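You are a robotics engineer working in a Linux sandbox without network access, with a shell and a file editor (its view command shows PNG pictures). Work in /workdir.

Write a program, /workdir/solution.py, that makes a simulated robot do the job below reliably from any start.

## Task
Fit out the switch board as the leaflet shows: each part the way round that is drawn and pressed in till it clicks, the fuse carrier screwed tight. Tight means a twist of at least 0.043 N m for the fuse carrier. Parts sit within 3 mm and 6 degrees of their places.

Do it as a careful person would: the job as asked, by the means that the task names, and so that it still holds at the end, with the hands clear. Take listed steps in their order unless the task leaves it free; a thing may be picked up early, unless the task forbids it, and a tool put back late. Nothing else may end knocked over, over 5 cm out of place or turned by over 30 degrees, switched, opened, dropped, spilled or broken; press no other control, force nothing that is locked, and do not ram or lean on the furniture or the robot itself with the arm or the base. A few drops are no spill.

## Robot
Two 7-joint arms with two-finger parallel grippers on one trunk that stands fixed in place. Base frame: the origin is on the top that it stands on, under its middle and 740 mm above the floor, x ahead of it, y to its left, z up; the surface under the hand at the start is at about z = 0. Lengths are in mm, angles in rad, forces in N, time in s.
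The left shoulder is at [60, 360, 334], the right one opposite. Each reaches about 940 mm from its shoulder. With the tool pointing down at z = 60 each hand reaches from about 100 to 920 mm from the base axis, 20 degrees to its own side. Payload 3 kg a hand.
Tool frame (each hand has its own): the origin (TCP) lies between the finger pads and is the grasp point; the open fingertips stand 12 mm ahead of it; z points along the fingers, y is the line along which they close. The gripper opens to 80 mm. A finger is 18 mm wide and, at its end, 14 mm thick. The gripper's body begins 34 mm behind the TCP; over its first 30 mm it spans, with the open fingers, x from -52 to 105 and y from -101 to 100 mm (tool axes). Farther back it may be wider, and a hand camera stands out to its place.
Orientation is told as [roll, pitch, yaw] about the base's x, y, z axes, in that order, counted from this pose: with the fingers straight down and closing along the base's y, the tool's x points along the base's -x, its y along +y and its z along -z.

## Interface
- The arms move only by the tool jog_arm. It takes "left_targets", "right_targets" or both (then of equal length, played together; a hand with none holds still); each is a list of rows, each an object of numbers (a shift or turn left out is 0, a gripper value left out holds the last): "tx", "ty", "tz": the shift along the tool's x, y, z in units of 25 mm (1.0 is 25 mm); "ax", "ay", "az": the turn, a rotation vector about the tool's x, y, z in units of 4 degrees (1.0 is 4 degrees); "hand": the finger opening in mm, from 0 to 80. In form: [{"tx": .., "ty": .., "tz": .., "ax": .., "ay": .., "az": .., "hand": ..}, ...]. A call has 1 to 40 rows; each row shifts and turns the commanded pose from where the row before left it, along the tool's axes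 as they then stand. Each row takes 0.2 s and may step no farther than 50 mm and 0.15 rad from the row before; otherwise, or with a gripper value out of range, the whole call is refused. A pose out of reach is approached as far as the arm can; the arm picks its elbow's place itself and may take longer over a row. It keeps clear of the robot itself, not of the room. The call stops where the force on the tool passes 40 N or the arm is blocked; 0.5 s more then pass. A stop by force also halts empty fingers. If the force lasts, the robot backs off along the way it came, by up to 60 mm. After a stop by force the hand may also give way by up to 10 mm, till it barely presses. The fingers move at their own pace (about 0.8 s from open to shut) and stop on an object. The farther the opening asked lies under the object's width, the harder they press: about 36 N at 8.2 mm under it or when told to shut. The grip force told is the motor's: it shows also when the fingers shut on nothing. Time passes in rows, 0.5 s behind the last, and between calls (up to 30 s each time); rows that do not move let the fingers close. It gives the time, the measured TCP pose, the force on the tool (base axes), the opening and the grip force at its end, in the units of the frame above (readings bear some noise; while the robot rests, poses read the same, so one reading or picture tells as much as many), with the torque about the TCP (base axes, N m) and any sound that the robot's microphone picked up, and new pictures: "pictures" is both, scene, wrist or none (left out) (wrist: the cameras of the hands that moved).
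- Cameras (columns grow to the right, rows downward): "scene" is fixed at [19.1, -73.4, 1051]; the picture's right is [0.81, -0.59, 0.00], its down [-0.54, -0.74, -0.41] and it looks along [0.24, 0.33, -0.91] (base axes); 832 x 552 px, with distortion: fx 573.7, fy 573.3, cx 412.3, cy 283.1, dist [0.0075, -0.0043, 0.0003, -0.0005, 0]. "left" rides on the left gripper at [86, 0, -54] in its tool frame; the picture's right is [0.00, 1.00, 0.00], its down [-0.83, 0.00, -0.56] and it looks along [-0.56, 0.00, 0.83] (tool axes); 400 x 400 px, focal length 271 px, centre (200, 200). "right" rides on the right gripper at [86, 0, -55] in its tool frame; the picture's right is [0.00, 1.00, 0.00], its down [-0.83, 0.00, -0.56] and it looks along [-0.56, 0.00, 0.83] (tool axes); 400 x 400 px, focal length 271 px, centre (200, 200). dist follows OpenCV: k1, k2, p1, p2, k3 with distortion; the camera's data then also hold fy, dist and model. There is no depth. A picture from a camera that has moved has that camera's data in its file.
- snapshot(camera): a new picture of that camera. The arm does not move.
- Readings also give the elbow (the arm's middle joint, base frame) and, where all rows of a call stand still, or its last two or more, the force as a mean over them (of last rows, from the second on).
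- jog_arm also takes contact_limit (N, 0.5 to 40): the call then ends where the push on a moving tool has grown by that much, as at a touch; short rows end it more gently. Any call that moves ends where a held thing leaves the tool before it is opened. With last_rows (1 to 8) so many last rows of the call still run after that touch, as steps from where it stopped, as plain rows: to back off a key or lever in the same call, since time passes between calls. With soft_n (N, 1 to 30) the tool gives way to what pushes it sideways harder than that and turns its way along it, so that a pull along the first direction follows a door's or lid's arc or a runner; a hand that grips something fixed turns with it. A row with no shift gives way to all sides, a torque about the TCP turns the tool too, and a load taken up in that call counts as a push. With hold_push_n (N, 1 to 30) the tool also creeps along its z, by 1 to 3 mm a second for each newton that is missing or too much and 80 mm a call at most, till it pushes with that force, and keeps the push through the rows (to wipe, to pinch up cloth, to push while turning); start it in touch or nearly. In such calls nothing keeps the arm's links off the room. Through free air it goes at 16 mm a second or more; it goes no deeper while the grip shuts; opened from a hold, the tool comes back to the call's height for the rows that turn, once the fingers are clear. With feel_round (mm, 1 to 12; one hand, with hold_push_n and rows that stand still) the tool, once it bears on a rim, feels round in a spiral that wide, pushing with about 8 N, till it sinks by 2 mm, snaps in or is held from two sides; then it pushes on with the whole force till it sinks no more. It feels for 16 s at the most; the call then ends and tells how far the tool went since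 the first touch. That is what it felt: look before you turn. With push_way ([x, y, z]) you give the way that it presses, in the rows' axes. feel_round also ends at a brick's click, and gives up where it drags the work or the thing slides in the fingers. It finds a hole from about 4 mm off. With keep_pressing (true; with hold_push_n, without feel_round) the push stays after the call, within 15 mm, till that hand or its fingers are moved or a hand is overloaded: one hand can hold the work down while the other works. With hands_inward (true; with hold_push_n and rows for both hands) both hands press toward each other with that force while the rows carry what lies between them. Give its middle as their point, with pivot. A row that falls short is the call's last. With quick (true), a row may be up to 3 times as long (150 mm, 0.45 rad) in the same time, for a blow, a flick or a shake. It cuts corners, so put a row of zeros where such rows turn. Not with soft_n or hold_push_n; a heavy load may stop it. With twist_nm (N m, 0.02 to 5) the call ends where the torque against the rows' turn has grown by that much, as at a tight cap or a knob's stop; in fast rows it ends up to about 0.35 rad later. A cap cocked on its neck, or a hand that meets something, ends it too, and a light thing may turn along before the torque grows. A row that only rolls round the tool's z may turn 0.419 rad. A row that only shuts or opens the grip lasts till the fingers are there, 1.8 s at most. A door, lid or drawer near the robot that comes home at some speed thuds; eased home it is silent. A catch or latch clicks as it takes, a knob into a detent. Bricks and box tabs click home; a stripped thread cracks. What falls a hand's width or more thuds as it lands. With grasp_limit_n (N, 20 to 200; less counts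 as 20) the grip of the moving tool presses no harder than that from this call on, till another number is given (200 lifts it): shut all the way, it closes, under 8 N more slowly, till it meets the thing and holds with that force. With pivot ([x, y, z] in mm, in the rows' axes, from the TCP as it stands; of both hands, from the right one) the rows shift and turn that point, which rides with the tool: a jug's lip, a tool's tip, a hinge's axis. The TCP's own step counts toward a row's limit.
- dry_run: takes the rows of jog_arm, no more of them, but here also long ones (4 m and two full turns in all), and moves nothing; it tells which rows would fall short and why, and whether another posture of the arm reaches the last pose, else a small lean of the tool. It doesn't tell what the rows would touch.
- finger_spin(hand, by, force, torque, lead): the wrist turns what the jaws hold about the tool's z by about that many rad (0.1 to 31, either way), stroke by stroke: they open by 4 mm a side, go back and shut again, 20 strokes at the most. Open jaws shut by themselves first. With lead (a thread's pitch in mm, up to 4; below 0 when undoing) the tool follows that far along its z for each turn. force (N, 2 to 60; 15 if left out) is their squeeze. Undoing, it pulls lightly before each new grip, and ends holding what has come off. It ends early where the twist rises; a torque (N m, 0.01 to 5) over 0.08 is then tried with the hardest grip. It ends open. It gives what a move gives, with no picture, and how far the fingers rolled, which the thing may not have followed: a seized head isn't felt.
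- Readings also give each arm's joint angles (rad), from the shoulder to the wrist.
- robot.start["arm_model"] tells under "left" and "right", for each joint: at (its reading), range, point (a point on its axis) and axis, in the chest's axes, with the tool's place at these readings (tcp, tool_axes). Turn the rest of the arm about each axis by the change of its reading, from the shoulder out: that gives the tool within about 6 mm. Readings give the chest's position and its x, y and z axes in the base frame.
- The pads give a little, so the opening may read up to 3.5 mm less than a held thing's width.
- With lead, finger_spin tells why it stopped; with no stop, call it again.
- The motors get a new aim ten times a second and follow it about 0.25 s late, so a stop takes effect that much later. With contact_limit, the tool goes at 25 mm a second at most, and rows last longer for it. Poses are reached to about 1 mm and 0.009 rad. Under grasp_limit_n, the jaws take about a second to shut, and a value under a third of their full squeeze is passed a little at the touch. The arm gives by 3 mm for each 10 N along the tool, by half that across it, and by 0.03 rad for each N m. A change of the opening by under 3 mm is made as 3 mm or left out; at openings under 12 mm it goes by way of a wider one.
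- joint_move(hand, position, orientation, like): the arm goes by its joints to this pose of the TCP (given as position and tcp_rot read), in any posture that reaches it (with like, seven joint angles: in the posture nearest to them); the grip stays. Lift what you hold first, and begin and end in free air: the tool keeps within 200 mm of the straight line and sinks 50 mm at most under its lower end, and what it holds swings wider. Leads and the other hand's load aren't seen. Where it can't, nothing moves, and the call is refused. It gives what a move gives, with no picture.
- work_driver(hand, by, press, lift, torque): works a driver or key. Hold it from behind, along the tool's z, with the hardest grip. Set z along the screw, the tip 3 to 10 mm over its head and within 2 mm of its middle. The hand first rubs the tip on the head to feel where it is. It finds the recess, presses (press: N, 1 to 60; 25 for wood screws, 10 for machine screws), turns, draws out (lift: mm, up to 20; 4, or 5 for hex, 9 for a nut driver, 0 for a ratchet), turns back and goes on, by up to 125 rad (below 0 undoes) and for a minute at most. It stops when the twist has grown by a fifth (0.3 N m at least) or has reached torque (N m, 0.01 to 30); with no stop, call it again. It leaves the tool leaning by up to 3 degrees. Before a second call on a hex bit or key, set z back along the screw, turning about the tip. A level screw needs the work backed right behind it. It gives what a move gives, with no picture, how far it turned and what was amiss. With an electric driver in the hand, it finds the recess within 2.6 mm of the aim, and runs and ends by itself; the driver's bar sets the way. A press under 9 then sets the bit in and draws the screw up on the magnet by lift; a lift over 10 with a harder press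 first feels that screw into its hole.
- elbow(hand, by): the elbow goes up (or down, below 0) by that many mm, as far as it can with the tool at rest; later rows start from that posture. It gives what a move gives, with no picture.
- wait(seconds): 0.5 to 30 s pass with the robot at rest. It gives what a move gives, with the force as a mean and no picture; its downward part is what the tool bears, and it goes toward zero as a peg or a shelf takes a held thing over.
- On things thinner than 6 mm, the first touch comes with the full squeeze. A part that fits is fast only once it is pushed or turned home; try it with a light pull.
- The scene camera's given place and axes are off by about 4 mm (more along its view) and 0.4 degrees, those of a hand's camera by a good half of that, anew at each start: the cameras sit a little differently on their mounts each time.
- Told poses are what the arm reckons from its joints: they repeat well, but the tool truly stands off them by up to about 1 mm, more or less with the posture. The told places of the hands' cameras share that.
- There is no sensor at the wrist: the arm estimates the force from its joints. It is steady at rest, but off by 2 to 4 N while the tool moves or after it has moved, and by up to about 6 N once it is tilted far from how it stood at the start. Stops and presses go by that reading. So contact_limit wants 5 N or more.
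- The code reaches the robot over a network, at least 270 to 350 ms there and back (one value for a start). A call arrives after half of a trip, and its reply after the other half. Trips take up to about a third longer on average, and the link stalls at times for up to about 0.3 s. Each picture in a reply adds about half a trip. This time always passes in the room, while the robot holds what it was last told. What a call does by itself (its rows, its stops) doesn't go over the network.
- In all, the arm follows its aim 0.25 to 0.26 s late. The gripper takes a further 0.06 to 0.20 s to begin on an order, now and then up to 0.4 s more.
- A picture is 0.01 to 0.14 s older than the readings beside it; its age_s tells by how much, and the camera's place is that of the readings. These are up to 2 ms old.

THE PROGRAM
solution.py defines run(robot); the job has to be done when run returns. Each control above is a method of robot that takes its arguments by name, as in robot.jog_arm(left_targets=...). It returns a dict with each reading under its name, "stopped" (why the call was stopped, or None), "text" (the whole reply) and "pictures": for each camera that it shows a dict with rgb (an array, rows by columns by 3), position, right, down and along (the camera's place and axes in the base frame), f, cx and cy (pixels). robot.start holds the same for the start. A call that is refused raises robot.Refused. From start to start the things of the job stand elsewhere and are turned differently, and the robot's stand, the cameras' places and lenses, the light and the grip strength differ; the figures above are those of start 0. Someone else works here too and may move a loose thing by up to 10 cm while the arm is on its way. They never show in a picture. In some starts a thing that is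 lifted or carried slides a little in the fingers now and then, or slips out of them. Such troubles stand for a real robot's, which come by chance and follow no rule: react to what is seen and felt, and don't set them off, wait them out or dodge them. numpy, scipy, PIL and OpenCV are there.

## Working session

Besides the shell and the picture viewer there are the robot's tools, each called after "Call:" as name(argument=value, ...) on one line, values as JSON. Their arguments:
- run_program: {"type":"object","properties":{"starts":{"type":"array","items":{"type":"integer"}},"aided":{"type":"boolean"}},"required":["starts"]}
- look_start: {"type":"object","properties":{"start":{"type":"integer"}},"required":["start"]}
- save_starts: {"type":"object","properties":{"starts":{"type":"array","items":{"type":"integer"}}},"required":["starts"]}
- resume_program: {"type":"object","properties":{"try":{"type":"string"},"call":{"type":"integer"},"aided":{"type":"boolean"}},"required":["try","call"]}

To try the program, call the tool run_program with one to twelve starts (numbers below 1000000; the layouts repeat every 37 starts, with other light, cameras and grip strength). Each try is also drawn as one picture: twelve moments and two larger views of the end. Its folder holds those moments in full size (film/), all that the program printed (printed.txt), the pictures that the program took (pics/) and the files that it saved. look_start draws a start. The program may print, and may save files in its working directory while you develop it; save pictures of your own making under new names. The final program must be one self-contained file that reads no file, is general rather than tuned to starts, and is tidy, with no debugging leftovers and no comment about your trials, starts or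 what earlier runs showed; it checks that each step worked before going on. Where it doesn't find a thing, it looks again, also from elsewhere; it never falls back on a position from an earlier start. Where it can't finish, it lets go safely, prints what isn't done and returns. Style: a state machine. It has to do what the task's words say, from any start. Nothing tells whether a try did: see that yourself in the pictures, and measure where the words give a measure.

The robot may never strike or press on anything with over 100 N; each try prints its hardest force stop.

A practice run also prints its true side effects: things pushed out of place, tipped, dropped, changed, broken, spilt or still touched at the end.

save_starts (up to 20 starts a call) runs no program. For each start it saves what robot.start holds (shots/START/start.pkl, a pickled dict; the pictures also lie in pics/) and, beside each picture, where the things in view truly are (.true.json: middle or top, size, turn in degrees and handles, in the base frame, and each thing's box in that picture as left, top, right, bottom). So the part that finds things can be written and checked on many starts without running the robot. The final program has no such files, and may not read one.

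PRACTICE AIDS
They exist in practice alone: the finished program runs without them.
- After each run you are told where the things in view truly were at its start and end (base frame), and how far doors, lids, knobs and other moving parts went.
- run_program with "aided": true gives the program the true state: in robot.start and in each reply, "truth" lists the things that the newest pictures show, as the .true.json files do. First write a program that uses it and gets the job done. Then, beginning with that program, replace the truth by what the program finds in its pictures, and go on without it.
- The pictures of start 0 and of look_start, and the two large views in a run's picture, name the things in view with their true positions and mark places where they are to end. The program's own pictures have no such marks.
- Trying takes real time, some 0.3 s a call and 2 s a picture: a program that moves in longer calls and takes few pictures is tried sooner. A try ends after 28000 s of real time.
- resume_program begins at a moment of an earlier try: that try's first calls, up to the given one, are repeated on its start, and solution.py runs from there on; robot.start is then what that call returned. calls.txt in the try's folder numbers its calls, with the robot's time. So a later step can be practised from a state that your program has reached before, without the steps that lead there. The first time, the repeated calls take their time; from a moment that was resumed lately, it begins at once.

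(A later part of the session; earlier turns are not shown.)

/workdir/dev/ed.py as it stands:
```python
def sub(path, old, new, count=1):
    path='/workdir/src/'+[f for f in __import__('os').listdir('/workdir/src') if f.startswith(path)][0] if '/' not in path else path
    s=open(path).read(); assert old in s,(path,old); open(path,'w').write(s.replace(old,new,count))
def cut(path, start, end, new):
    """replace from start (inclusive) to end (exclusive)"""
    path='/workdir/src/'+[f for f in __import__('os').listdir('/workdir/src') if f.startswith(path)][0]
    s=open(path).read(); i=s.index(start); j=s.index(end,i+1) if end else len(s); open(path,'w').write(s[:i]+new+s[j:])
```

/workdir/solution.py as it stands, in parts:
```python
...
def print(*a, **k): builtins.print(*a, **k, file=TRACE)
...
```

```bash
cd /workdir; grep -B4 -A4 "no free way" runs/061_start242/trace.txt | cut -c1-200; echo ....; grep -B8 -A10 "touched something" runs/061_start242/trace.txt | cut -c1-200; echo ....; grep -B10 -A10 "touched something" runs/061_start239/trace.txt | cut -c1-200
```

```text
   #596 follow board True [0.73] [ 0.59  0.36 -0.08] 0.3 []
   seen 0.72 [-0.59  0.28 -1.48  0.   -0.   -0.  ] True
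   way 4.9 knob [184. 387.   8.] right SET_DOWN tilt 31 w 28.0 cpu 4.5
#596 1221s FETCH knob
FETCH: the right arm has no free way
#596 1221s RECOVER knob
   way 5.0 knob [184. 387.   8.] right SET_DOWN tilt 31 w 28.0 cpu 4.5
#596 1221s FETCH knob
FETCH: the right arm has no free way
#596 1221s RECOVER knob
   way 5.3 knob [184. 387.   8.] right SET_DOWN tilt 53 w 28.0 cpu 4.8
#596 1221s FETCH knob
   #601 follow knob True [ 0.78 -0.79  0.78] [ 0.33 -0.06 -0.06] 2.3 []
--
#606 1269s LOOK_AROUND knob
   things board 358,134; fuse stand 262,385; knob 183,387 clutter 12
   way 5.2 knob [184. 388.   8.] right SET_DOWN tilt 31 w 28.0 cpu 4.8
#613 1282s FETCH knob
FETCH: the right arm has no free way
#613 1282s RECOVER knob
   way 5.5 knob [184. 388.   8.] left SET_DOWN tilt 53 w 28.0 cpu 5.0
#613 1282s FETCH knob
   #619 follow knob True [ 0.69 -0.84  0.67] [-0.58 -0.53 -0.01] 1.4 []
....
#596 1221s FETCH knob
FETCH: the right arm has no free way
#596 1221s RECOVER knob
   way 5.3 knob [184. 387.   8.] right SET_DOWN tilt 53 w 28.0 cpu 4.8
#596 1221s FETCH knob
   #601 follow knob True [ 0.78 -0.79  0.78] [ 0.33 -0.06 -0.06] 2.3 []
   #603 follow knob True [ 0.8  -0.86  0.8 ] [-0.17 -0.13  0.01] 0.6 []
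   #604 jog_arm None {'right hand out of reach, approached as far as the arm can': "row 5 (row 5: the arm would meet the robot's body; short by 5.0 mm and 0.0 rad)"} F [0.0, -2.4, 0.2] w 41.9
FETCH: the right hand touched something on its way to the knob
#605 1268s RECOVER knob
#606 1269s LOOK_AROUND knob
   things board 358,134; fuse stand 262,385; knob 183,387 clutter 12
   way 5.2 knob [184. 388.   8.] right SET_DOWN tilt 31 w 28.0 cpu 4.8
#613 1282s FETCH knob
FETCH: the right arm has no free way
#613 1282s RECOVER knob
   way 5.5 knob [184. 388.   8.] left SET_DOWN tilt 53 w 28.0 cpu 5.0
#613 1282s FETCH knob
   #619 follow knob True [ 0.69 -0.84  0.67] [-0.58 -0.53 -0.01] 1.4 []
....
   #30 follow fuse holder True [ 0.92 -0.91  0.91] [ 1.28  1.49 -0.27] 0.9 []
   #32 follow fuse holder True [ 0.89 -0.86  0.89] [ 0.18 -0.11 -0.22] 0.1 []
#35 104s SET_DOWN grid plate
   #37 grip [0.98] [-0.92 -0.45  0.62] [-0.04 -0.42  0.04]
   #39 jog_arm stopped in row 4 (left hand): the force on the tool changed by as much as was asked; the c {} F [-0.1, -0.1, -0.7] w 45.9
   way 4.6 fuse carrier [211. 287.   8.] right SET_DOWN tilt 0 w 16.0 cpu 8.8
#41 116s FETCH grid plate
   #48 follow fuse carrier True [ 0.67 -0.4   0.67] [-0.23  1.22 -0.03] 2.8 []
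   #49 jog_arm None {'right hand out of reach, approached as far as the arm can': "row 4 (row 4: the arm would meet the robot's body; short by 5.0 mm and 0.0 rad)"} F [-0.2, 1.5, 0.0] w 30.1
   #50 jog_arm None {'right hand out of reach, approached as far as the arm can': "row 1 (row 1: the arm would meet the robot's body; short by 5.0 mm and 0.0 rad)"} F [-0.4, 1.6, 0.0] w 30.1
FETCH: the right hand touched something on its way to the fuse carrier
#50 142s RECOVER grid plate
#51 143s LOOK_AROUND grid plate
   things back box 357,229; grid plate 421,543; socket 492,303; fuse stand 262,484; fan regulator 424,-161; white switch 423,17; white switch 114,49; pilot lamp 281,-150; white switch 169,-47; chargin
   way 2.5 grid plate [422. 544.   8.] left SET_DOWN tilt 0 w 33.6 cpu 9.1
#58 156s FETCH grid plate
   #63 follow grid plate False [0.08 0.08 0.07 0.08 0.08 0.09] [0. 0. 0.] 0.0 []
FETCH: the grid plate is not where it was
#63 176s RECOVER grid plate
#63 176s LOOK_AROUND grid plate
   #70 follow grid plate False [0.13 0.13 0.11 0.1  0.11 0.13] [0. 0. 0.] 0.0 []
```

```bash
cd /workdir; python3 - <<'E'
exec(open('dev/ed.py').read())
sub('35','hand touched something on its way to','hand was held up on its way to')
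E
cat src/*.py > solution.py; cp solution.py dev/final_062.py; wc -l solution.py; awk 'length>120' solution.py | wc -l; python3 -m pyflakes solution.py 2>&1 | head; python3 -c "
import solution; print('imports ok')"; grep -n "open(\|pickle\|truth\|print(\|TODO\|debug\|start [0-9]\|run 0" solution.py; grep -n "#" solution.py | grep -v "# ---" | cut -c1-150; diff dev/final_055.py solution.py | head -230; rm -rf __pycache__
```

```text
2477 solution.py
0
python3.13: No module named pyflakes
imports ok
1431:    def in_the_open(self, joints):
1445:            joints = joints[self.in_the_open(joints)]
1475:        stops = list(stops[self.in_the_open(stops)])
2097:                print(f"{state.name}: {error}")
2461:            print(f"Not done: the {step.kind} is not fitted.")
18:# Geometry
78:# Shapes of the parts. A part's z points out of the board, its y the way of the
79:# plate's arrow. The origin lies in the face on which the part comes to rest.
245:# Pictures
248:# The tints that each paint passes through: lit, shaded, then in gloss or bounced light.
249:# A tint is three logarithms relative to the bench: brightness, red to green, blue to green.
508:# What lies on the bench
1097:# Kinematics and clearances
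1266:# Moving a hand
1342:    # Planning
1482:    # Moving
1581:    # Holding
1616:    # Looking
1649:# The leaflet's steps, and the grips that serve them
1701:EDGE_GRIPS = [(0.33, 18, -35), (0.4, 18, -35), (-0.33, 11, 55), (0.47, 18, -35), (-0.33, 7, 58)]  # offset, depth, tilt
2060:# The job
2121:    # Finding things
2177:    # Deciding
2199:    # Handling
2292:    # Fitting
2435:    # Trouble
382a383
>     view.tool = view.told @ np.mean([inv(each.told) @ each.tool for each in views], 0)
569a571,573
>     def shown_by(self, views):
>         return [view for view in views if view.shows(apply(self.pose, self.shape.corners)).mean() > 0.5]
> 
588a593
> LEVEL = np.cos(2.5 * DEG)
613a619,622
> def leans(degrees):
>     return [turn(X, a * degrees * DEG) @ turn(Y, b * degrees * DEG) for a in (-1, 0, 1) for b in (-1, 0, 1)]
> 
> 
757c766
<         """Where any picture shows the bench."""
---
>         """Where each picture shows the bench."""
760c769
<         return np.max([cv2.GaussianBlur(share, (0, 0), 0.8) for share in shares], 0) > 0.6
---
>         return np.array([cv2.GaussianBlur(share, (0, 0), 0.8) for share in shares]) > 0.6
835d843
<     tilts = [turn(X, a * DEG) @ turn(Y, b * DEG) for a in (-14, 0, 14) for b in (-14, 0, 14)]
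837c845
<         find_plate(shape, views, thick + lift, tilts=tilts, slack=ANYHOW) for lift in (BOX_HEIGHT, 30, 12)))
---
>         find_plate(shape, views, thick + lift, tilts=leans(14), slack=ANYHOW) for lift in (BOX_HEIGHT, 30, 12)))
840a849,859
> def find_propped(thing, views):
>     """Finds the box or the board at its last place, standing on something; that takes pictures from two sides."""
>     views = thing.shown_by(views)
>     if len(views) < 2:
>         return None
>     guesses = [rested(thing.shape, thing.pose @ lean, thing.middle + 8 * way)
>                for lean in leans(6) for way in (X, -X, Y, -Y)]
>     pose, _ = best_fit(thing.shape, guesses, views, ANYHOW, reaches=(14, 12, 10, 8, 6, 4, 3, 2, 1.5, 1.5))
>     return pose if pose[2, 2] < LEVEL and agreement(thing.shape, pose, views) > 0.58 else None
> 
> 
856c875
<     def __init__(self, shoulders, camera):
---
>     def __init__(self, shoulders):
858c877
<         self.walls = [Obstacle.between((725, -2000, 0), (2000, 2000, 2000)), Obstacle(shift(*camera), (0, 0, 0), 90),
---
>         self.walls = [Obstacle.between((725, -2000, 0), (2000, 2000, 2000)),
864c883
<         self.things, self.clutter, self.bumps, self.fallen = [], [], [], set()
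---
>         self.things, self.clutter, self.uneven, self.bumps, self.fallen = [], [], [], [], set()
884c903
<         bare = chart.bare()
---
>         bare = chart.bare().any(0)
957c976
<                 good = [view for view in views if view.shows(apply(thing.pose, thing.shape.corners)).mean() > 0.5]
---
>                 good = thing.shown_by(views)
960,963c979
<             if kind == "back box":
<                 pose = find_box(views)
<             else:
<                 pose = find_plate(self.base.shape, views, DECK) if joined else find_loose_plate(views)
---
>             pose = find_loose_plate(views) if kind == "grid plate" else self.find_base(views, joined)
970,971c986,996
<             thing.askew = abs(pose - rested(thing.shape, pose, thing.middle)).max() > 4 or pose[2, 2] < 0.999
<             self.base = self.base if kind == "grid plate" else thing
---
>             thing.askew = abs(pose - rested(thing.shape, pose, thing.middle)).max() > 4 or pose[2, 2] < LEVEL
>             if kind != "grid plate":
>                 self.base = thing
>                 self.uneven += [thing.obstacle()] * bool(thing.askew)
> 
>     def find_base(self, views, joined):
>         """The pose of the box or the board: propped up at its last place, or else flat anywhere."""
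>         pose = find_propped(self.base, views) if self.base else None
>         if pose is not None:
>             return pose
>         return find_plate(self.base.shape, views, DECK) if joined else find_box(views)
1031c1056
<         taken = chart.known & ~chart.bare() & (y < self.edge - 5) & (x > 20) & (x < 670)
---
>         taken = chart.known & ~chart.bare().any(0) & (y < self.edge - 5) & (x > 20) & (x < 670)
1056c1081,1090
<         count, labels = cv2.connectedComponents(cv2.morphologyEx(np.uint8(taken), cv2.MORPH_OPEN, np.ones((3, 3))))
---
>         return self.boxes_round(chart, taken)
> 
>     def boxes_round(self, chart, taken):
>         """Boxes round the patches of taken cells. Pictures lie a little apart, so patches in the open get a fringe."""
>         square = np.ones((3, 3))
>         in_the_open = chart.known & (abs(chart.XS[:, None] - 330) < 160) & (chart.YS < self.edge - 20)
>         for thing in self.things:
>             in_the_open &= thing.obstacle().distance(chart.points) > 20
>         fringe = cv2.dilate(np.uint8(taken), square) & in_the_open & (chart.mean(chart.bare()) < 0.7)
>         count, labels = cv2.connectedComponents(cv2.morphologyEx(fringe | taken, cv2.MORPH_OPEN, square))
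1439c1473
<         stops = np.array([self.between(start, goal), self.home(0, 400, 380),
---
>         stops = np.array([self.between(start, goal), self.home(0, 400, 380), self.parked,
1502c1536
<             raise Setback(f"the {self.name} hand touched something on its way to {toward}", goal[:3, 3])
---
>             raise Setback(f"the {self.name} hand was held up on its way to {toward}", goal[:3, 3])
1860c1894
<         room = np.float32(np.min([obstacle.distance(points) for obstacle in obstacles], 0))
---
>         room = np.float32(np.min([obstacle.distance(points) for obstacle in obstacles + self.room.uneven], 0))
1926c1960
<             elif not self.in_the_way(rest):
---
>             elif not self.in_the_way(rest) and all(spot.distance(rest[:3, 3] + 10 * Z) > 0 for spot in room.uneven):
1947a1982,1983
>         if self.room.base.askew:
>             return self.move_board()
2045c2081
<         self.room = Room([arm.shoulder for arm in arms.values()], readings["pictures"]["scene"]["position"])
---
>         self.room = Room([arm.shoulder for arm in arms.values()])
2150c2186
<             return State.SET_DOWN if self.holder.load.askew else self.purpose
---
>             return State.SET_DOWN if self.holder.load.askew or room.base.askew else self.purpose
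2228c2264,2265
<         if not np.isfinite(costs + later).any():
---
>         costs += np.minimum(later, DEAD_END)
>         if not np.isfinite(costs).any():
2231c2268
<         best = (costs + later).argmin()
---
>         best = costs.argmin()
2240a2278
>             self.room.uneven.append(Obstacle.between(thing.shape.low, thing.shape.high, pose=poses[best]))
2247c2285
<         self.chores += 1
---
>         self.chores, self.place = self.chores + 1, thing.middle
2250,2253c2288,2290
<             self.place = thing.middle
<             return State.LOOK_AROUND
<         self.room.things.append(thing)
<         return State.CHOOSE
---
>         else:
>             self.room.things.append(thing)
>         return State.LOOK_AROUND if thing.askew or thing is self.room.base else State.CHOOSE
2306a2344,2347
> 
>         def on_the_rim():
>             return self.height() > entered and not hand.snapped
> 
2308c2349
<         if self.height() > entered:
---
>         if on_the_rim():
2310c2351
<         if self.height() > entered:
---
>         if on_the_rim():
2313c2354
<         if self.height() > entered:
---
>         if on_the_rim():
```

Call:
run_program(starts=[247,248,249,250,251,252,253,254,255,256,257,258])

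```text
start 247: the program ran to its end; ended at 1268 s after 620 calls; force stops 0; side effects: none; picture: runs/062_start247/film.png
truly, at the start (base frame, mm): wooden back box middle [378.0, 133.0, 25.0], turned -83.0 degrees; grid plate middle [440.0, 379.0, 8.0], turned -87.0 degrees; white switch middle [389.0, -179.0, 11.0], turned 99.0 degrees; white switch middle [265.0, -70.0, 11.0], turned -169.0 degrees; white switch middle [144.0, -167.0, 11.0], turned -86.0 degrees; white switch middle [190.0, 155.0, 11.0], turned -159.0 degrees; fan regulator middle [491.0, -86.0, 22.0], turned 172.0 degrees; socket module middle [518.0, -236.0, 16.0], turned 131.0 degrees; red switch middle [513.0, 79.0, 11.0], turned -176.0 degrees; pilot lamp middle [141.0, 31.0, 11.0], turned -140.0 degrees; fuse holder middle [308.0, -139.0, 11.0], turned -92.0 degrees; charging port middle [326.0, -21.0, 11.0], turned 167.0 degrees; fuse carrier middle [180.0, 286.0, 8.0], turned 136.0 degrees; regulator knob middle [170.0, 379.0, 8.0], turned 28.0 degrees; drive middle [382.0, 595.0, 58.0], turned -180.0 degrees; leaflet middle [645.0, 124.0, 133.0], turned -90.0 degrees
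truly, at the end (base frame, mm): wooden back box middle [379.0, 134.0, 25.0], turned -83.0 degrees; grid plate middle [379.0, 134.0, 50.0], turned -83.0 degrees; white switch middle [409.0, 197.0, 55.0], turned -83.0 degrees; white switch middle [412.0, 174.0, 54.0], turned -82.0 degrees; white switch middle [418.0, 127.0, 55.0], turned -83.0 degrees; white switch middle [415.0, 150.0, 54.0], turned -83.0 degrees; fan regulator middle [422.0, 92.0, 58.0], turned -83.0 degrees; socket module middle [337.0, 176.0, 52.0], turned -83.0 degrees; red switch middle [341.0, 141.0, 55.0], turned -83.0 degrees; pilot lamp middle [344.0, 118.0, 53.0], turned 97.0 degrees; fuse holder middle [347.0, 94.0, 53.0], turned -83.0 degrees; charging port middle [350.0, 71.0, 53.0], turned -83.0 degrees; fuse carrier middle [347.0, 94.0, 66.0], turned -112.0 degrees; regulator knob middle [422.0, 92.0, 77.0], turned 134.0 degrees; network card middle [329.0, 694.0, 36.0], turned 180.0 degrees; drive middle [382.0, 595.0, 58.0], turned -180.0 degrees
HAND_OVER: the white switch slipped out of the fingers

start 248: the program ran to its end; ended at 1290 s after 643 calls; force stops 0; side effects: none; picture: runs/062_start248/film.png
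truly, at the start (base frame, mm): wooden back box middle [424.0, 88.0, 25.0], turned -8.0 degrees; grid plate middle [388.0, 319.0, 8.0], turned -95.0 degrees; white switch middle [215.0, -113.0, 11.0], turned 139.0 degrees; white switch middle [328.0, -43.0, 11.0], turned 78.0 degrees; white switch middle [251.0, 146.0, 11.0], turned -39.0 degrees; white switch middle [245.0, 13.0, 11.0], turned 174.0 degrees; fan regulator middle [338.0, -115.0, 22.0], turned -26.0 degrees; socket module middle [359.0, -218.0, 16.0], turned -179.0 degrees; red switch middle [491.0, -195.0, 11.0], turned -134.0 degrees; pilot lamp middle [156.0, -241.0, 11.0], turned -2.0 degrees; fuse holder middle [181.0, -39.0, 11.0], turned -106.0 degrees; charging port middle [117.0, -125.0, 11.0], turned -114.0 degrees; fuse carrier middle [199.0, 75.0, 8.0], turned -150.0 degrees; regulator knob middle [250.0, 245.0, 8.0], turned -153.0 degrees; leaflet middle [648.0, 71.0, 133.0], turned -90.0 degrees; key cap middle [356.0, -345.0, 7.0], turned -113.0 degrees
truly, at the end (base frame, mm): wooden back box middle [425.0, 87.0, 25.0], turned -8.0 degrees; grid plate middle [425.0, 87.0, 50.0], turned 172.0 degrees; white switch middle [479.0, 42.0, 54.0], turned 172.0 degrees; white switch middle [409.0, 51.0, 55.0], turned 172.0 degrees; white switch middle [432.0, 48.0, 54.0], turned 173.0 degrees; white switch middle [455.0, 45.0, 55.0], turned 173.0 degrees; fan regulator middle [374.0, 56.0, 58.0], turned 172.0 degrees; socket module middle [477.0, 117.0, 52.0], turned 172.0 degrees; red switch middle [442.0, 122.0, 54.0], turned 172.0 degrees; pilot lamp middle [419.0, 125.0, 54.0], turned 172.0 degrees; fuse holder middle [396.0, 128.0, 52.0], turned 172.0 degrees; charging port middle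 [372.0, 132.0, 53.0], turned 172.0 degrees; fuse carrier middle [396.0, 128.0, 66.0], turned -2.0 degrees; regulator knob middle [374.0, 56.0, 77.0], turned -160.0 degrees; drive middle [382.0, 645.0, 58.0], turned -180.0 degrees; drive middle [382.0, 545.0, 58.0], turned -180.0 degrees
HAND_OVER: the charging port slipped out of the fingers
HAND_OVER: the charging port slipped out of the fingers

start 249: the program ran to its end; ended at 1437 s after 698 calls; force stops 0; side effects: none; picture: runs/062_start249/film.png
truly, at the start (base frame, mm): wooden back box middle [358.0, 330.0, 25.0], turned -90.0 degrees; grid plate middle [420.0, 570.0, 8.0], turned -98.0 degrees; white switch middle [386.0, 60.0, 11.0], turned 64.0 degrees; white switch middle [472.0, 51.0, 11.0], turned -180.0 degrees; white switch middle [227.0, 298.0, 11.0], turned -99.0 degrees; white switch middle [317.0, -25.0, 11.0], turned 21.0 degrees; fan regulator middle [377.0, 163.0, 22.0], turned -121.0 degrees; socket module middle [196.0, 133.0, 16.0], turned 28.0 degrees; red switch middle [461.0, 122.0, 11.0], turned -51.0 degrees; pilot lamp middle [497.0, 259.0, 11.0], turned -143.0 degrees; fuse holder middle [186.0, -58.0, 11.0], turned 116.0 degrees; charging port middle [299.0, 62.0, 11.0], turned -71.0 degrees; fuse carrier middle [220.0, 570.0, 8.0], turned 89.0 degrees; regulator knob middle [501.0, 335.0, 8.0], turned -42.0 degrees; fuse stand middle [263.0, 585.0, 12.0], turned -90.0 degrees; key cap middle [356.0, -95.0, 7.0], turned -113.0 degrees
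truly, at the end (base frame, mm): wooden back box middle [370.0, 179.0, 25.0], turned 0.0 degrees; grid plate middle [370.0, 179.0, 50.0], turned 180.0 degrees; white switch middle [358.0, 142.0, 54.0], turned 180.0 degrees; white switch middle [405.0, 142.0, 55.0], turned 180.0 degrees; white switch middle [381.0, 142.0, 55.0], turned 180.0 degrees; white switch middle [428.0, 142.0, 54.0], turned -180.0 degrees; fan regulator middle [322.0, 142.0, 58.0], turned 180.0 degrees; socket module middle [417.0, 216.0, 52.0], turned 180.0 degrees; red switch middle [382.0, 216.0, 55.0], turned 180.0 degrees; pilot lamp middle [358.0, 216.0, 54.0], turned 180.0 degrees; fuse holder middle [335.0, 216.0, 53.0], turned 180.0 degrees; charging port middle [311.0, 217.0, 53.0], turned 180.0 degrees; fuse carrier middle [335.0, 216.0, 67.0], turned -102.0 degrees; regulator knob middle [322.0, 142.0, 77.0], turned -51.0 degrees; fuse stand middle [263.0, 585.0, 12.0], turned -90.0 degrees; key chart middle [587.0, -310.0, 133.0], turned -90.0 degrees

start 250: the program ran to its end; ended at 1330 s after 643 calls; force stops 0; side effects: none; picture: runs/062_start250/film.png
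truly, at the start (base frame, mm): wooden back box middle [358.0, 130.0, 25.0], turned -90.0 degrees; grid plate middle [404.0, 345.0, 8.0], turned -102.0 degrees; white switch middle [190.0, 155.0, 11.0], turned -157.0 degrees; white switch middle [329.0, 5.0, 11.0], turned -82.0 degrees; white switch middle [324.0, -120.0, 11.0], turned -61.0 degrees; white switch middle [133.0, 30.0, 11.0], turned -58.0 degrees; fan regulator middle [485.0, 95.0, 22.0], turned 34.0 degrees; socket module middle [400.0, -187.0, 16.0], turned 163.0 degrees; red switch middle [215.0, 25.0, 11.0], turned -63.0 degrees; pilot lamp middle [446.0, -52.0, 11.0], turned 45.0 degrees; fuse holder middle [241.0, -163.0, 11.0], turned -160.0 degrees; charging port middle [274.0, -56.0, 11.0], turned -81.0 degrees; fuse carrier middle [269.0, 314.0, 8.0], turned 88.0 degrees; regulator knob middle [214.0, 330.0, 8.0], turned -149.0 degrees; leaflet middle [633.0, 126.0, 133.0], turned -89.0 degrees; drive middle [382.0, 595.0, 58.0], turned -180.0 degrees
truly, at the end (base frame, mm): wooden back box middle [358.0, 132.0, 25.0], turned -90.0 degrees; grid plate middle [358.0, 132.0, 50.0], turned -90.0 degrees; white switch middle [395.0, 168.0, 55.0], turned -90.0 degrees; white switch middle [395.0, 144.0, 54.0], turned -90.0 degrees; white switch middle [395.0, 191.0, 55.0], turned -90.0 degrees; white switch middle [395.0, 121.0, 54.0], turned -90.0 degrees; fan regulator middle [395.0, 85.0, 58.0], turned -90.0 degrees; socket module middle [321.0, 179.0, 52.0], turned -90.0 degrees; red switch middle [321.0, 144.0, 55.0], turned -90.0 degrees; pilot lamp middle [321.0, 121.0, 54.0], turned -90.0 degrees; fuse holder middle [321.0, 97.0, 52.0], turned -90.0 degrees; charging port middle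 [321.0, 74.0, 52.0], turned -90.0 degrees; fuse carrier middle [321.0, 97.0, 66.0], turned -83.0 degrees; regulator knob middle [395.0, 85.0, 77.0], turned -169.0 degrees; network card middle [329.0, 694.0, 36.0], turned 180.0 degrees; drive middle [382.0, 595.0, 58.0], turned -180.0 degrees
FETCH: the white switch is not where it was
SET_DOWN: the white switch slipped out of the fingers

start 251: the program ran to its end; ended at 1201 s after 601 calls; force stops 0; side effects: none; picture: runs/062_start251/film.png
truly, at the start (base frame, mm): wooden back box middle [338.0, 93.0, 25.0], turned -87.0 degrees; grid plate middle [414.0, 310.0, 8.0], turned -84.0 degrees; white switch middle [134.0, 4.0, 11.0], turned -139.0 degrees; white switch middle [432.0, -192.0, 11.0], turned 12.0 degrees; white switch middle [436.0, -88.0, 11.0], turned 50.0 degrees; white switch middle [383.0, -265.0, 11.0], turned -137.0 degrees; fan regulator middle [493.0, 119.0, 22.0], turned 129.0 degrees; socket module middle [522.0, -224.0, 16.0], turned -25.0 degrees; red switch middle [253.0, -228.0, 11.0], turned -55.0 degrees; pilot lamp middle [239.0, -56.0, 11.0], turned -57.0 degrees; fuse holder middle [134.0, 125.0, 11.0], turned 78.0 degrees; charging port middle [369.0, -134.0, 11.0], turned -6.0 degrees; fuse carrier middle [481.0, 45.0, 8.0], turned -173.0 degrees; regulator knob middle [209.0, 63.0, 8.0], turned 152.0 degrees; leaflet middle [646.0, 62.0, 133.0], turned -91.0 degrees; key cap middle [356.0, -345.0, 7.0], turned -113.0 degrees
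truly, at the end (base frame, mm): wooden back box middle [337.0, 94.0, 25.0], turned -87.0 degrees; grid plate middle [337.0, 94.0, 50.0], turned -87.0 degrees; white switch middle [375.0, 84.0, 55.0], turned -87.0 degrees; white switch middle [373.0, 131.0, 55.0], turned -87.0 degrees; white switch middle [374.0, 107.0, 55.0], turned -86.0 degrees; white switch middle [371.0, 154.0, 55.0], turned -87.0 degrees; fan regulator middle [377.0, 49.0, 58.0], turned -87.0 degrees; socket module middle [298.0, 139.0, 52.0], turned -87.0 degrees; red switch middle [300.0, 103.0, 55.0], turned -87.0 degrees; pilot lamp middle [301.0, 80.0, 54.0], turned -87.0 degrees; fuse holder middle [302.0, 56.0, 53.0], turned -87.0 degrees; charging port middle [304.0, 33.0, 53.0], turned -87.0 degrees; fuse carrier middle [302.0, 56.0, 67.0], turned -116.0 degrees; regulator knob middle [377.0, 49.0, 77.0], turned 84.0 degrees; drive middle [382.0, 545.0, 58.0], turned -180.0 degrees; power module middle [329.0, 545.0, 30.0], turned -180.0 degrees
FETCH: the white switch is not where it was

start 252: the program ran to its end; ended at 1403 s after 657 calls; force stops 0; side effects: none; picture: runs/062_start252/film.png
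truly, at the start (base frame, mm): wooden back box middle [394.0, 415.0, 25.0], turned 69.0 degrees; grid plate middle [441.0, 643.0, 8.0], turned -91.0 degrees; white switch middle [421.0, 75.0, 11.0], turned -29.0 degrees; white switch middle [229.0, 453.0, 11.0], turned 180.0 degrees; white switch middle [392.0, 210.0, 11.0], turned 83.0 degrees; white switch middle [590.0, 179.0, 11.0], turned -94.0 degrees; fan regulator middle [216.0, 350.0, 22.0], turned 97.0 degrees; socket module middle [263.0, 68.0, 16.0], turned -78.0 degrees; red switch middle [521.0, 86.0, 11.0], turned -103.0 degrees; pilot lamp middle [188.0, 92.0, 11.0], turned -40.0 degrees; fuse holder middle [188.0, 217.0, 11.0], turned -47.0 degrees; charging port middle [339.0, 53.0, 11.0], turned 61.0 degrees; fuse carrier middle [189.0, 646.0, 8.0], turned -136.0 degrees; regulator knob middle [120.0, 487.0, 8.0], turned 144.0 degrees; fuse stand middle [263.0, 685.0, 12.0], turned -90.0 degrees; key cap middle [356.0, 5.0, 7.0], turned -113.0 degrees
truly, at the end (base frame, mm): wooden back box middle [417.0, 661.0, 25.0], turned 135.0 degrees; grid plate middle [417.0, 661.0, 50.0], turned -45.0 degrees; white switch middle [418.0, 712.0, 55.0], turned -45.0 degrees; white switch middle [451.0, 679.0, 55.0], turned -44.0 degrees; white switch middle [434.0, 696.0, 54.0], turned -45.0 degrees; white switch middle [401.0, 729.0, 55.0], turned -45.0 degrees; fan regulator middle [476.0, 654.0, 58.0], turned -45.0 degrees; socket module middle [357.0, 668.0, 52.0], turned -45.0 degrees; red switch middle [382.0, 643.0, 55.0], turned -45.0 degrees; pilot lamp middle [399.0, 627.0, 54.0], turned -45.0 degrees; fuse holder middle [416.0, 610.0, 53.0], turned -45.0 degrees; charging port middle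 [433.0, 594.0, 52.0], turned -45.0 degrees; fuse carrier middle [416.0, 610.0, 67.0], turned -139.0 degrees; regulator knob middle [476.0, 654.0, 77.0], turned 70.0 degrees; fuse stand middle [263.0, 685.0, 12.0], turned -90.0 degrees
FETCH: the socket is not where it was

start 253: the program ran to its end; ended at 1456 s after 675 calls; force stops 0; side effects: none; picture: runs/062_start253/film.png
truly, at the start (base frame, mm): wooden back box middle [358.0, 230.0, 25.0], turned -90.0 degrees; grid plate middle [411.0, 461.0, 8.0], turned -115.0 degrees; white switch middle [490.0, 223.0, 11.0], turned -124.0 degrees; white switch middle [117.0, 200.0, 11.0], turned 135.0 degrees; white switch middle [184.0, 144.0, 11.0], turned 166.0 degrees; white switch middle [385.0, 43.0, 11.0], turned -136.0 degrees; fan regulator middle [274.0, -109.0, 22.0], turned 91.0 degrees; socket module middle [460.0, 0.0, 16.0], turned -165.0 degrees; red switch middle [199.0, -92.0, 11.0], turned 95.0 degrees; pilot lamp middle [175.0, -24.0, 11.0], turned 47.0 degrees; fuse holder middle [285.0, 55.0, 11.0], turned -78.0 degrees; charging port middle [367.0, -77.0, 11.0], turned -58.0 degrees; fuse carrier middle [228.0, 218.0, 8.0], turned -84.0 degrees; regulator knob middle [244.0, 371.0, 8.0], turned 51.0 degrees; drive middle [382.0, 695.0, 58.0], turned -180.0 degrees; fuse stand middle [263.0, 485.0, 12.0], turned -90.0 degrees
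truly, at the end (base frame, mm): wooden back box middle [313.0, 37.0, 25.0], turned -45.0 degrees; grid plate middle [313.0, 37.0, 50.0], turned 135.0 degrees; white switch middle [328.0, -31.0, 55.0], turned 135.0 degrees; white switch middle [278.0, 19.0, 55.0], turned 136.0 degrees; white switch middle [295.0, 2.0, 55.0], turned 136.0 degrees; white switch middle [312.0, -14.0, 55.0], turned 136.0 degrees; fan regulator middle [253.0, 44.0, 58.0], turned 135.0 degrees; socket module middle [372.0, 30.0, 52.0], turned 135.0 degrees; red switch middle [347.0, 55.0, 54.0], turned 135.0 degrees; pilot lamp middle [330.0, 71.0, 54.0], turned 135.0 degrees; fuse holder middle [314.0, 88.0, 53.0], turned 135.0 degrees; charging port middle [297.0, 104.0, 53.0], turned 135.0 degrees; fuse carrier middle [314.0, 88.0, 67.0], turned 174.0 degrees; regulator knob middle [253.0, 44.0, 77.0], turned 30.0 degrees; drive middle [382.0, 695.0, 58.0], turned -180.0 degrees; wireless adaptor middle [276.0, 695.0, 28.0], turned -90.0 degrees
FETCH: the white switch is not where it was

start 254: the program ran to its end; ended at 1159 s after 591 calls; force stops 0; side effects: none; picture: runs/062_start254/film.png
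truly, at the start (base frame, mm): wooden back box middle [430.0, 167.0, 25.0], turned 99.0 degrees; grid plate middle [398.0, 463.0, 8.0], turned -82.0 degrees; white switch middle [516.0, -34.0, 11.0], turned -21.0 degrees; white switch middle [345.0, -117.0, 11.0], turned 176.0 degrees; white switch middle [178.0, 50.0, 11.0], turned -18.0 degrees; white switch middle [329.0, -25.0, 11.0], turned -137.0 degrees; fan regulator middle [94.0, 114.0, 22.0], turned -109.0 degrees; socket module middle [237.0, -102.0, 16.0], turned 94.0 degrees; red switch middle [287.0, 78.0, 11.0], turned 143.0 degrees; pilot lamp middle [260.0, -14.0, 11.0], turned -164.0 degrees; fuse holder middle [179.0, 280.0, 11.0], turned -122.0 degrees; charging port middle [182.0, 170.0, 11.0], turned -102.0 degrees; fuse carrier middle [430.0, 315.0, 8.0], turned -116.0 degrees; regulator knob middle [267.0, 177.0, 8.0], turned 114.0 degrees; leaflet middle [638.0, 239.0, 133.0], turned -90.0 degrees; key cap middle [356.0, -195.0, 7.0], turned -113.0 degrees
truly, at the end (base frame, mm): wooden back box middle [431.0, 171.0, 25.0], turned 99.0 degrees; grid plate middle [431.0, 171.0, 50.0], turned -81.0 degrees; white switch middle [469.0, 165.0, 54.0], turned -81.0 degrees; white switch middle [465.0, 189.0, 55.0], turned -81.0 degrees; white switch middle [462.0, 212.0, 55.0], turned -81.0 degrees; white switch middle [458.0, 235.0, 55.0], turned -81.0 degrees; fan regulator middle [475.0, 131.0, 58.0], turned -81.0 degrees; socket module middle [387.0, 211.0, 52.0], turned -81.0 degrees; red switch middle [392.0, 177.0, 55.0], turned -80.0 degrees; pilot lamp middle [396.0, 153.0, 54.0], turned 99.0 degrees; fuse holder middle [400.0, 130.0, 53.0], turned -81.0 degrees; charging port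 middle [404.0, 107.0, 53.0], turned -81.0 degrees; fuse carrier middle [400.0, 130.0, 67.0], turned -97.0 degrees; regulator knob middle [475.0, 131.0, 77.0], turned 74.0 degrees; drive middle [382.0, 695.0, 58.0], turned -180.0 degrees; wireless adaptor middle [276.0, 695.0, 28.0], turned -90.0 degrees
FETCH: the white switch is not where it was

start 255: the program ran to its end; ended at 1297 s after 639 calls; force stops 0; side effects: none; picture: runs/062_start255/film.png
truly, at the start (base frame, mm): wooden back box middle [407.0, 208.0, 25.0], turned -179.0 degrees; grid plate middle [399.0, 423.0, 8.0], turned 97.0 degrees; white switch middle [251.0, 213.0, 11.0], turned 140.0 degrees; white switch middle [227.0, 47.0, 11.0], turned -38.0 degrees; white switch middle [328.0, 75.0, 11.0], turned -50.0 degrees; white switch middle [324.0, -97.0, 11.0], turned 43.0 degrees; fan regulator middle [107.0, -44.0, 22.0], turned -15.0 degrees; socket module middle [244.0, -124.0, 16.0], turned 142.0 degrees; red switch middle [513.0, -192.0, 11.0], turned 170.0 degrees; pilot lamp middle [331.0, -11.0, 11.0], turned 10.0 degrees; fuse holder middle [170.0, 275.0, 11.0], turned -73.0 degrees; charging port middle [424.0, 46.0, 11.0], turned 158.0 degrees; fuse carrier middle [167.0, 96.0, 8.0], turned 66.0 degrees; regulator knob middle [277.0, 338.0, 8.0], turned -93.0 degrees; leaflet middle [632.0, 110.0, 133.0], turned -87.0 degrees; fuse stand middle [263.0, 435.0, 12.0], turned -90.0 degrees
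truly, at the end (base frame, mm): wooden back box middle [406.0, 207.0, 25.0], turned -178.0 degrees; grid plate middle [406.0, 207.0, 50.0], turned 2.0 degrees; white switch middle [416.0, 244.0, 55.0], turned 2.0 degrees; white switch middle [369.0, 243.0, 55.0], turned 2.0 degrees; white switch middle [393.0, 244.0, 55.0], turned 2.0 degrees; white switch middle [346.0, 242.0, 55.0], turned 2.0 degrees; fan regulator middle [452.0, 245.0, 58.0], turned 2.0 degrees; socket module middle [360.0, 168.0, 52.0], turned 2.0 degrees; red switch middle [395.0, 170.0, 55.0], turned 3.0 degrees; pilot lamp middle [419.0, 170.0, 54.0], turned 2.0 degrees; fuse holder middle [442.0, 171.0, 52.0], turned 2.0 degrees; charging port middle [466.0, 172.0, 53.0], turned 2.0 degrees; fuse carrier middle [442.0, 171.0, 66.0], turned 156.0 degrees; regulator knob middle [452.0, 245.0, 77.0], turned -93.0 degrees; drive middle [382.0, 645.0, 58.0], turned -180.0 degrees; wireless adaptor middle [276.0, 645.0, 28.0], turned -90.0 degrees
INSERT: the board is not where it was

start 256: the program ran to its end; ended at 1394 s after 660 calls; force stops 0; side effects: none; picture: runs/062_start256/film.png
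truly, at the start (base frame, mm): wooden back box middle [162.0, 92.0, 25.0], turned -180.0 degrees; grid plate middle [399.0, 401.0, 8.0], turned -2.0 degrees; white switch middle [340.0, -175.0, 11.0], turned 82.0 degrees; white switch middle [484.0, -239.0, 11.0], turned 167.0 degrees; fan regulator middle [463.0, 33.0, 22.0], turned 108.0 degrees; socket module middle [363.0, 175.0, 16.0], turned -144.0 degrees; red switch middle [257.0, -54.0, 11.0], turned -146.0 degrees; pilot lamp middle [332.0, -58.0, 11.0], turned -55.0 degrees; fuse holder middle [450.0, -76.0, 11.0], turned -140.0 degrees; charging port middle [650.0, -110.0, 11.0], turned 121.0 degrees; fuse carrier middle [271.0, 238.0, 8.0], turned -32.0 degrees; regulator knob middle [436.0, 121.0, 8.0], turned 176.0 degrees; leaflet middle [620.0, 233.0, 133.0], turned -88.0 degrees; key cap middle [356.0, -295.0, 7.0], turned -113.0 degrees; key cap middle [360.0, -350.0, 7.0], turned 166.0 degrees; key cap middle [304.0, -294.0, 7.0], turned 158.0 degrees
truly, at the end (base frame, mm): wooden back box middle [289.0, 85.0, 25.0], turned 135.0 degrees; grid plate middle [289.0, 85.0, 50.0], turned -45.0 degrees; white switch middle [324.0, 103.0, 55.0], turned -45.0 degrees; white switch middle [291.0, 136.0, 55.0], turned -45.0 degrees; white switch middle [307.0, 120.0, 55.0], turned -45.0 degrees; white switch middle [274.0, 153.0, 55.0], turned -45.0 degrees; fan regulator middle [349.0, 78.0, 58.0], turned -45.0 degrees; socket module middle [230.0, 92.0, 52.0], turned -45.0 degrees; red switch middle [255.0, 68.0, 54.0], turned -45.0 degrees; pilot lamp middle [271.0, 51.0, 54.0], turned -45.0 degrees; fuse holder middle [288.0, 34.0, 52.0], turned -45.0 degrees; charging port middle [305.0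, 18.0, 52.0], turned -45.0 degrees; fuse carrier middle [288.0, 34.0, 66.0], turned -32.0 degrees; regulator knob middle [349.0, 78.0, 77.0], turned 87.0 degrees; network card middle [328.0, 694.0, 36.0], turned -180.0 degrees; drive middle [382.0, 595.0, 58.0], turned -180.0 degrees
FETCH: the fuse carrier is not where it was

start 257: the program ran to its end; ended at 1124 s after 563 calls; force stops 0; side effects: none; picture: runs/062_start257/film.png
truly, at the start (base frame, mm): wooden back box middle [418.0, 71.0, 25.0], turned 2.0 degrees; grid plate middle [419.0, 331.0, 8.0], turned -92.0 degrees; white switch middle [179.0, -301.0, 11.0], turned 121.0 degrees; white switch middle [209.0, -8.0, 11.0], turned -75.0 degrees; white switch middle [448.0, -101.0, 11.0], turned 23.0 degrees; white switch middle [296.0, -108.0, 11.0], turned 144.0 degrees; fan regulator middle [453.0, -246.0, 22.0], turned -56.0 degrees; socket module middle [555.0, -161.0, 16.0], turned 34.0 degrees; red switch middle [269.0, 115.0, 11.0], turned 140.0 degrees; pilot lamp middle [135.0, -213.0, 11.0], turned -125.0 degrees; fuse holder middle [138.0, 124.0, 11.0], turned 171.0 degrees; charging port middle [244.0, -202.0, 11.0], turned -9.0 degrees; fuse carrier middle [263.0, 180.0, 8.0], turned 98.0 degrees; regulator knob middle [282.0, 28.0, 8.0], turned 147.0 degrees; leaflet middle [625.0, 102.0, 133.0], turned -90.0 degrees; key chart middle [587.0, -560.0, 133.0], turned -90.0 degrees
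truly, at the end (base frame, mm): wooden back box middle [420.0, 72.0, 25.0], turned 3.0 degrees; grid plate middle [420.0, 72.0, 50.0], turned -177.0 degrees; white switch middle [411.0, 35.0, 55.0], turned -177.0 degrees; white switch middle [481.0, 39.0, 55.0], turned -177.0 degrees; white switch middle [434.0, 36.0, 55.0], turned -177.0 degrees; white switch middle [457.0, 37.0, 55.0], turned -177.0 degrees; fan regulator middle [375.0, 33.0, 58.0], turned -177.0 degrees; socket module middle [465.0, 112.0, 52.0], turned -177.0 degrees; red switch middle [430.0, 109.0, 54.0], turned -177.0 degrees; pilot lamp middle [407.0, 109.0, 54.0], turned -177.0 degrees; fuse holder middle [383.0, 107.0, 53.0], turned -177.0 degrees; charging port middle [360.0, 106.0, 52.0], turned -177.0 degrees; fuse carrier middle [383.0, 108.0, 67.0], turned -52.0 degrees; regulator knob middle [375.0, 33.0, 77.0], turned 55.0 degrees; network card middle [329.0, 644.0, 36.0], turned 180.0 degrees; drive middle [382.0, 645.0, 58.0], turned -180.0 degrees

start 258: the program ran to its end; ended at 1469 s after 700 calls; force stops 0; side effects: none; picture: runs/062_start258/film.png
truly, at the start (base frame, mm): wooden back box middle [386.0, 129.0, 25.0], turned -177.0 degrees; grid plate middle [437.0, 373.0, 8.0], turned -92.0 degrees; white switch middle [453.0, -27.0, 11.0], turned 62.0 degrees; white switch middle [315.0, -171.0, 11.0], turned -129.0 degrees; white switch middle [140.0, 87.0, 11.0], turned 169.0 degrees; white switch middle [189.0, 162.0, 11.0], turned -51.0 degrees; fan regulator middle [363.0, -91.0, 22.0], turned 158.0 degrees; socket module middle [540.0, -183.0, 16.0], turned -119.0 degrees; red switch middle [445.0, -248.0, 11.0], turned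 -4.0 degrees; pilot lamp middle [213.0, -194.0, 11.0], turned 41.0 degrees; fuse holder middle [142.0, 237.0, 11.0], turned 179.0 degrees; charging port middle [164.0, -98.0, 11.0], turned -93.0 degrees; fuse carrier middle [234.0, 327.0, 8.0], turned -119.0 degrees; regulator knob middle [185.0, 384.0, 8.0], turned 140.0 degrees; leaflet middle [642.0, 127.0, 133.0], turned -89.0 degrees; key chart middle [587.0, -510.0, 133.0], turned -90.0 degrees
truly, at the end (base frame, mm): wooden back box middle [386.0, 130.0, 25.0], turned -177.0 degrees; grid plate middle [386.0, 130.0, 50.0], turned -177.0 degrees; white switch middle [377.0, 92.0, 54.0], turned -177.0 degrees; white switch middle [447.0, 96.0, 55.0], turned -176.0 degrees; white switch middle [400.0, 93.0, 55.0], turned -176.0 degrees; white switch middle [423.0, 94.0, 54.0], turned -177.0 degrees; fan regulator middle [341.0, 90.0, 58.0], turned -177.0 degrees; socket module middle [431.0, 169.0, 52.0], turned -177.0 degrees; red switch middle [396.0, 167.0, 55.0], turned -177.0 degrees; pilot lamp middle [373.0, 166.0, 54.0], turned -178.0 degrees; fuse holder middle [349.0, 165.0, 53.0], turned -177.0 degrees; charging port middle [326.0, 164.0, 53.0], turned -177.0 degrees; fuse carrier middle [349.0, 165.0, 67.0], turned -98.0 degrees; regulator knob middle [341.0, 90.0, 77.0], turned -132.0 degrees; network card middle [328.0, 694.0, 36.0], turned -180.0 degrees; drive middle [382.0, 595.0, 58.0], turned -180.0 degrees
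INSERT: the white switch slipped out of the fingers
HAND_OVER: the white switch slipped out of the fingers
FETCH: the knob is not where it was
```

```bash
cd /workdir; cmp solution.py dev/final_062.py && echo same; cat dev/ends.py; python3 dev/ends.py 062; ls runs/062_start247 | head; grep -c slipped runs/062_*/printed.txt
```

```text
same
import sys,glob,cv2,numpy as np
ims=[]
for d in sorted(glob.glob(f'runs/{sys.argv[1]}_*')):
    f=sorted(glob.glob(d+'/pics/*t.png'),key=lambda f:int(f.split('/')[-1].split('_')[0]))[-1]
    im=cv2.imread(f); im=np.uint8(255*(im/255)**.7); cv2.putText(im,d[-3:],(5,22),0,.7,(0,255,255),2); ims.append(im)
while len(ims)%4: ims.append(ims[0]*0)
cv2.imwrite('/tmp/a.png',np.vstack([np.hstack(ims[i:i+4]) for i in range(0,len(ims),4)]))
calls.txt
film
film.png
pics
printed.txt
solution.py
runs/062_start247/printed.txt:1
runs/062_start248/printed.txt:2
runs/062_start249/printed.txt:0
runs/062_start250/printed.txt:1
runs/062_start251/printed.txt:0
runs/062_start252/printed.txt:0
runs/062_start253/printed.txt:0
runs/062_start254/printed.txt:0
runs/062_start255/printed.txt:0
runs/062_start256/printed.txt:0
runs/062_start257/printed.txt:0
runs/062_start258/printed.txt:2
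```

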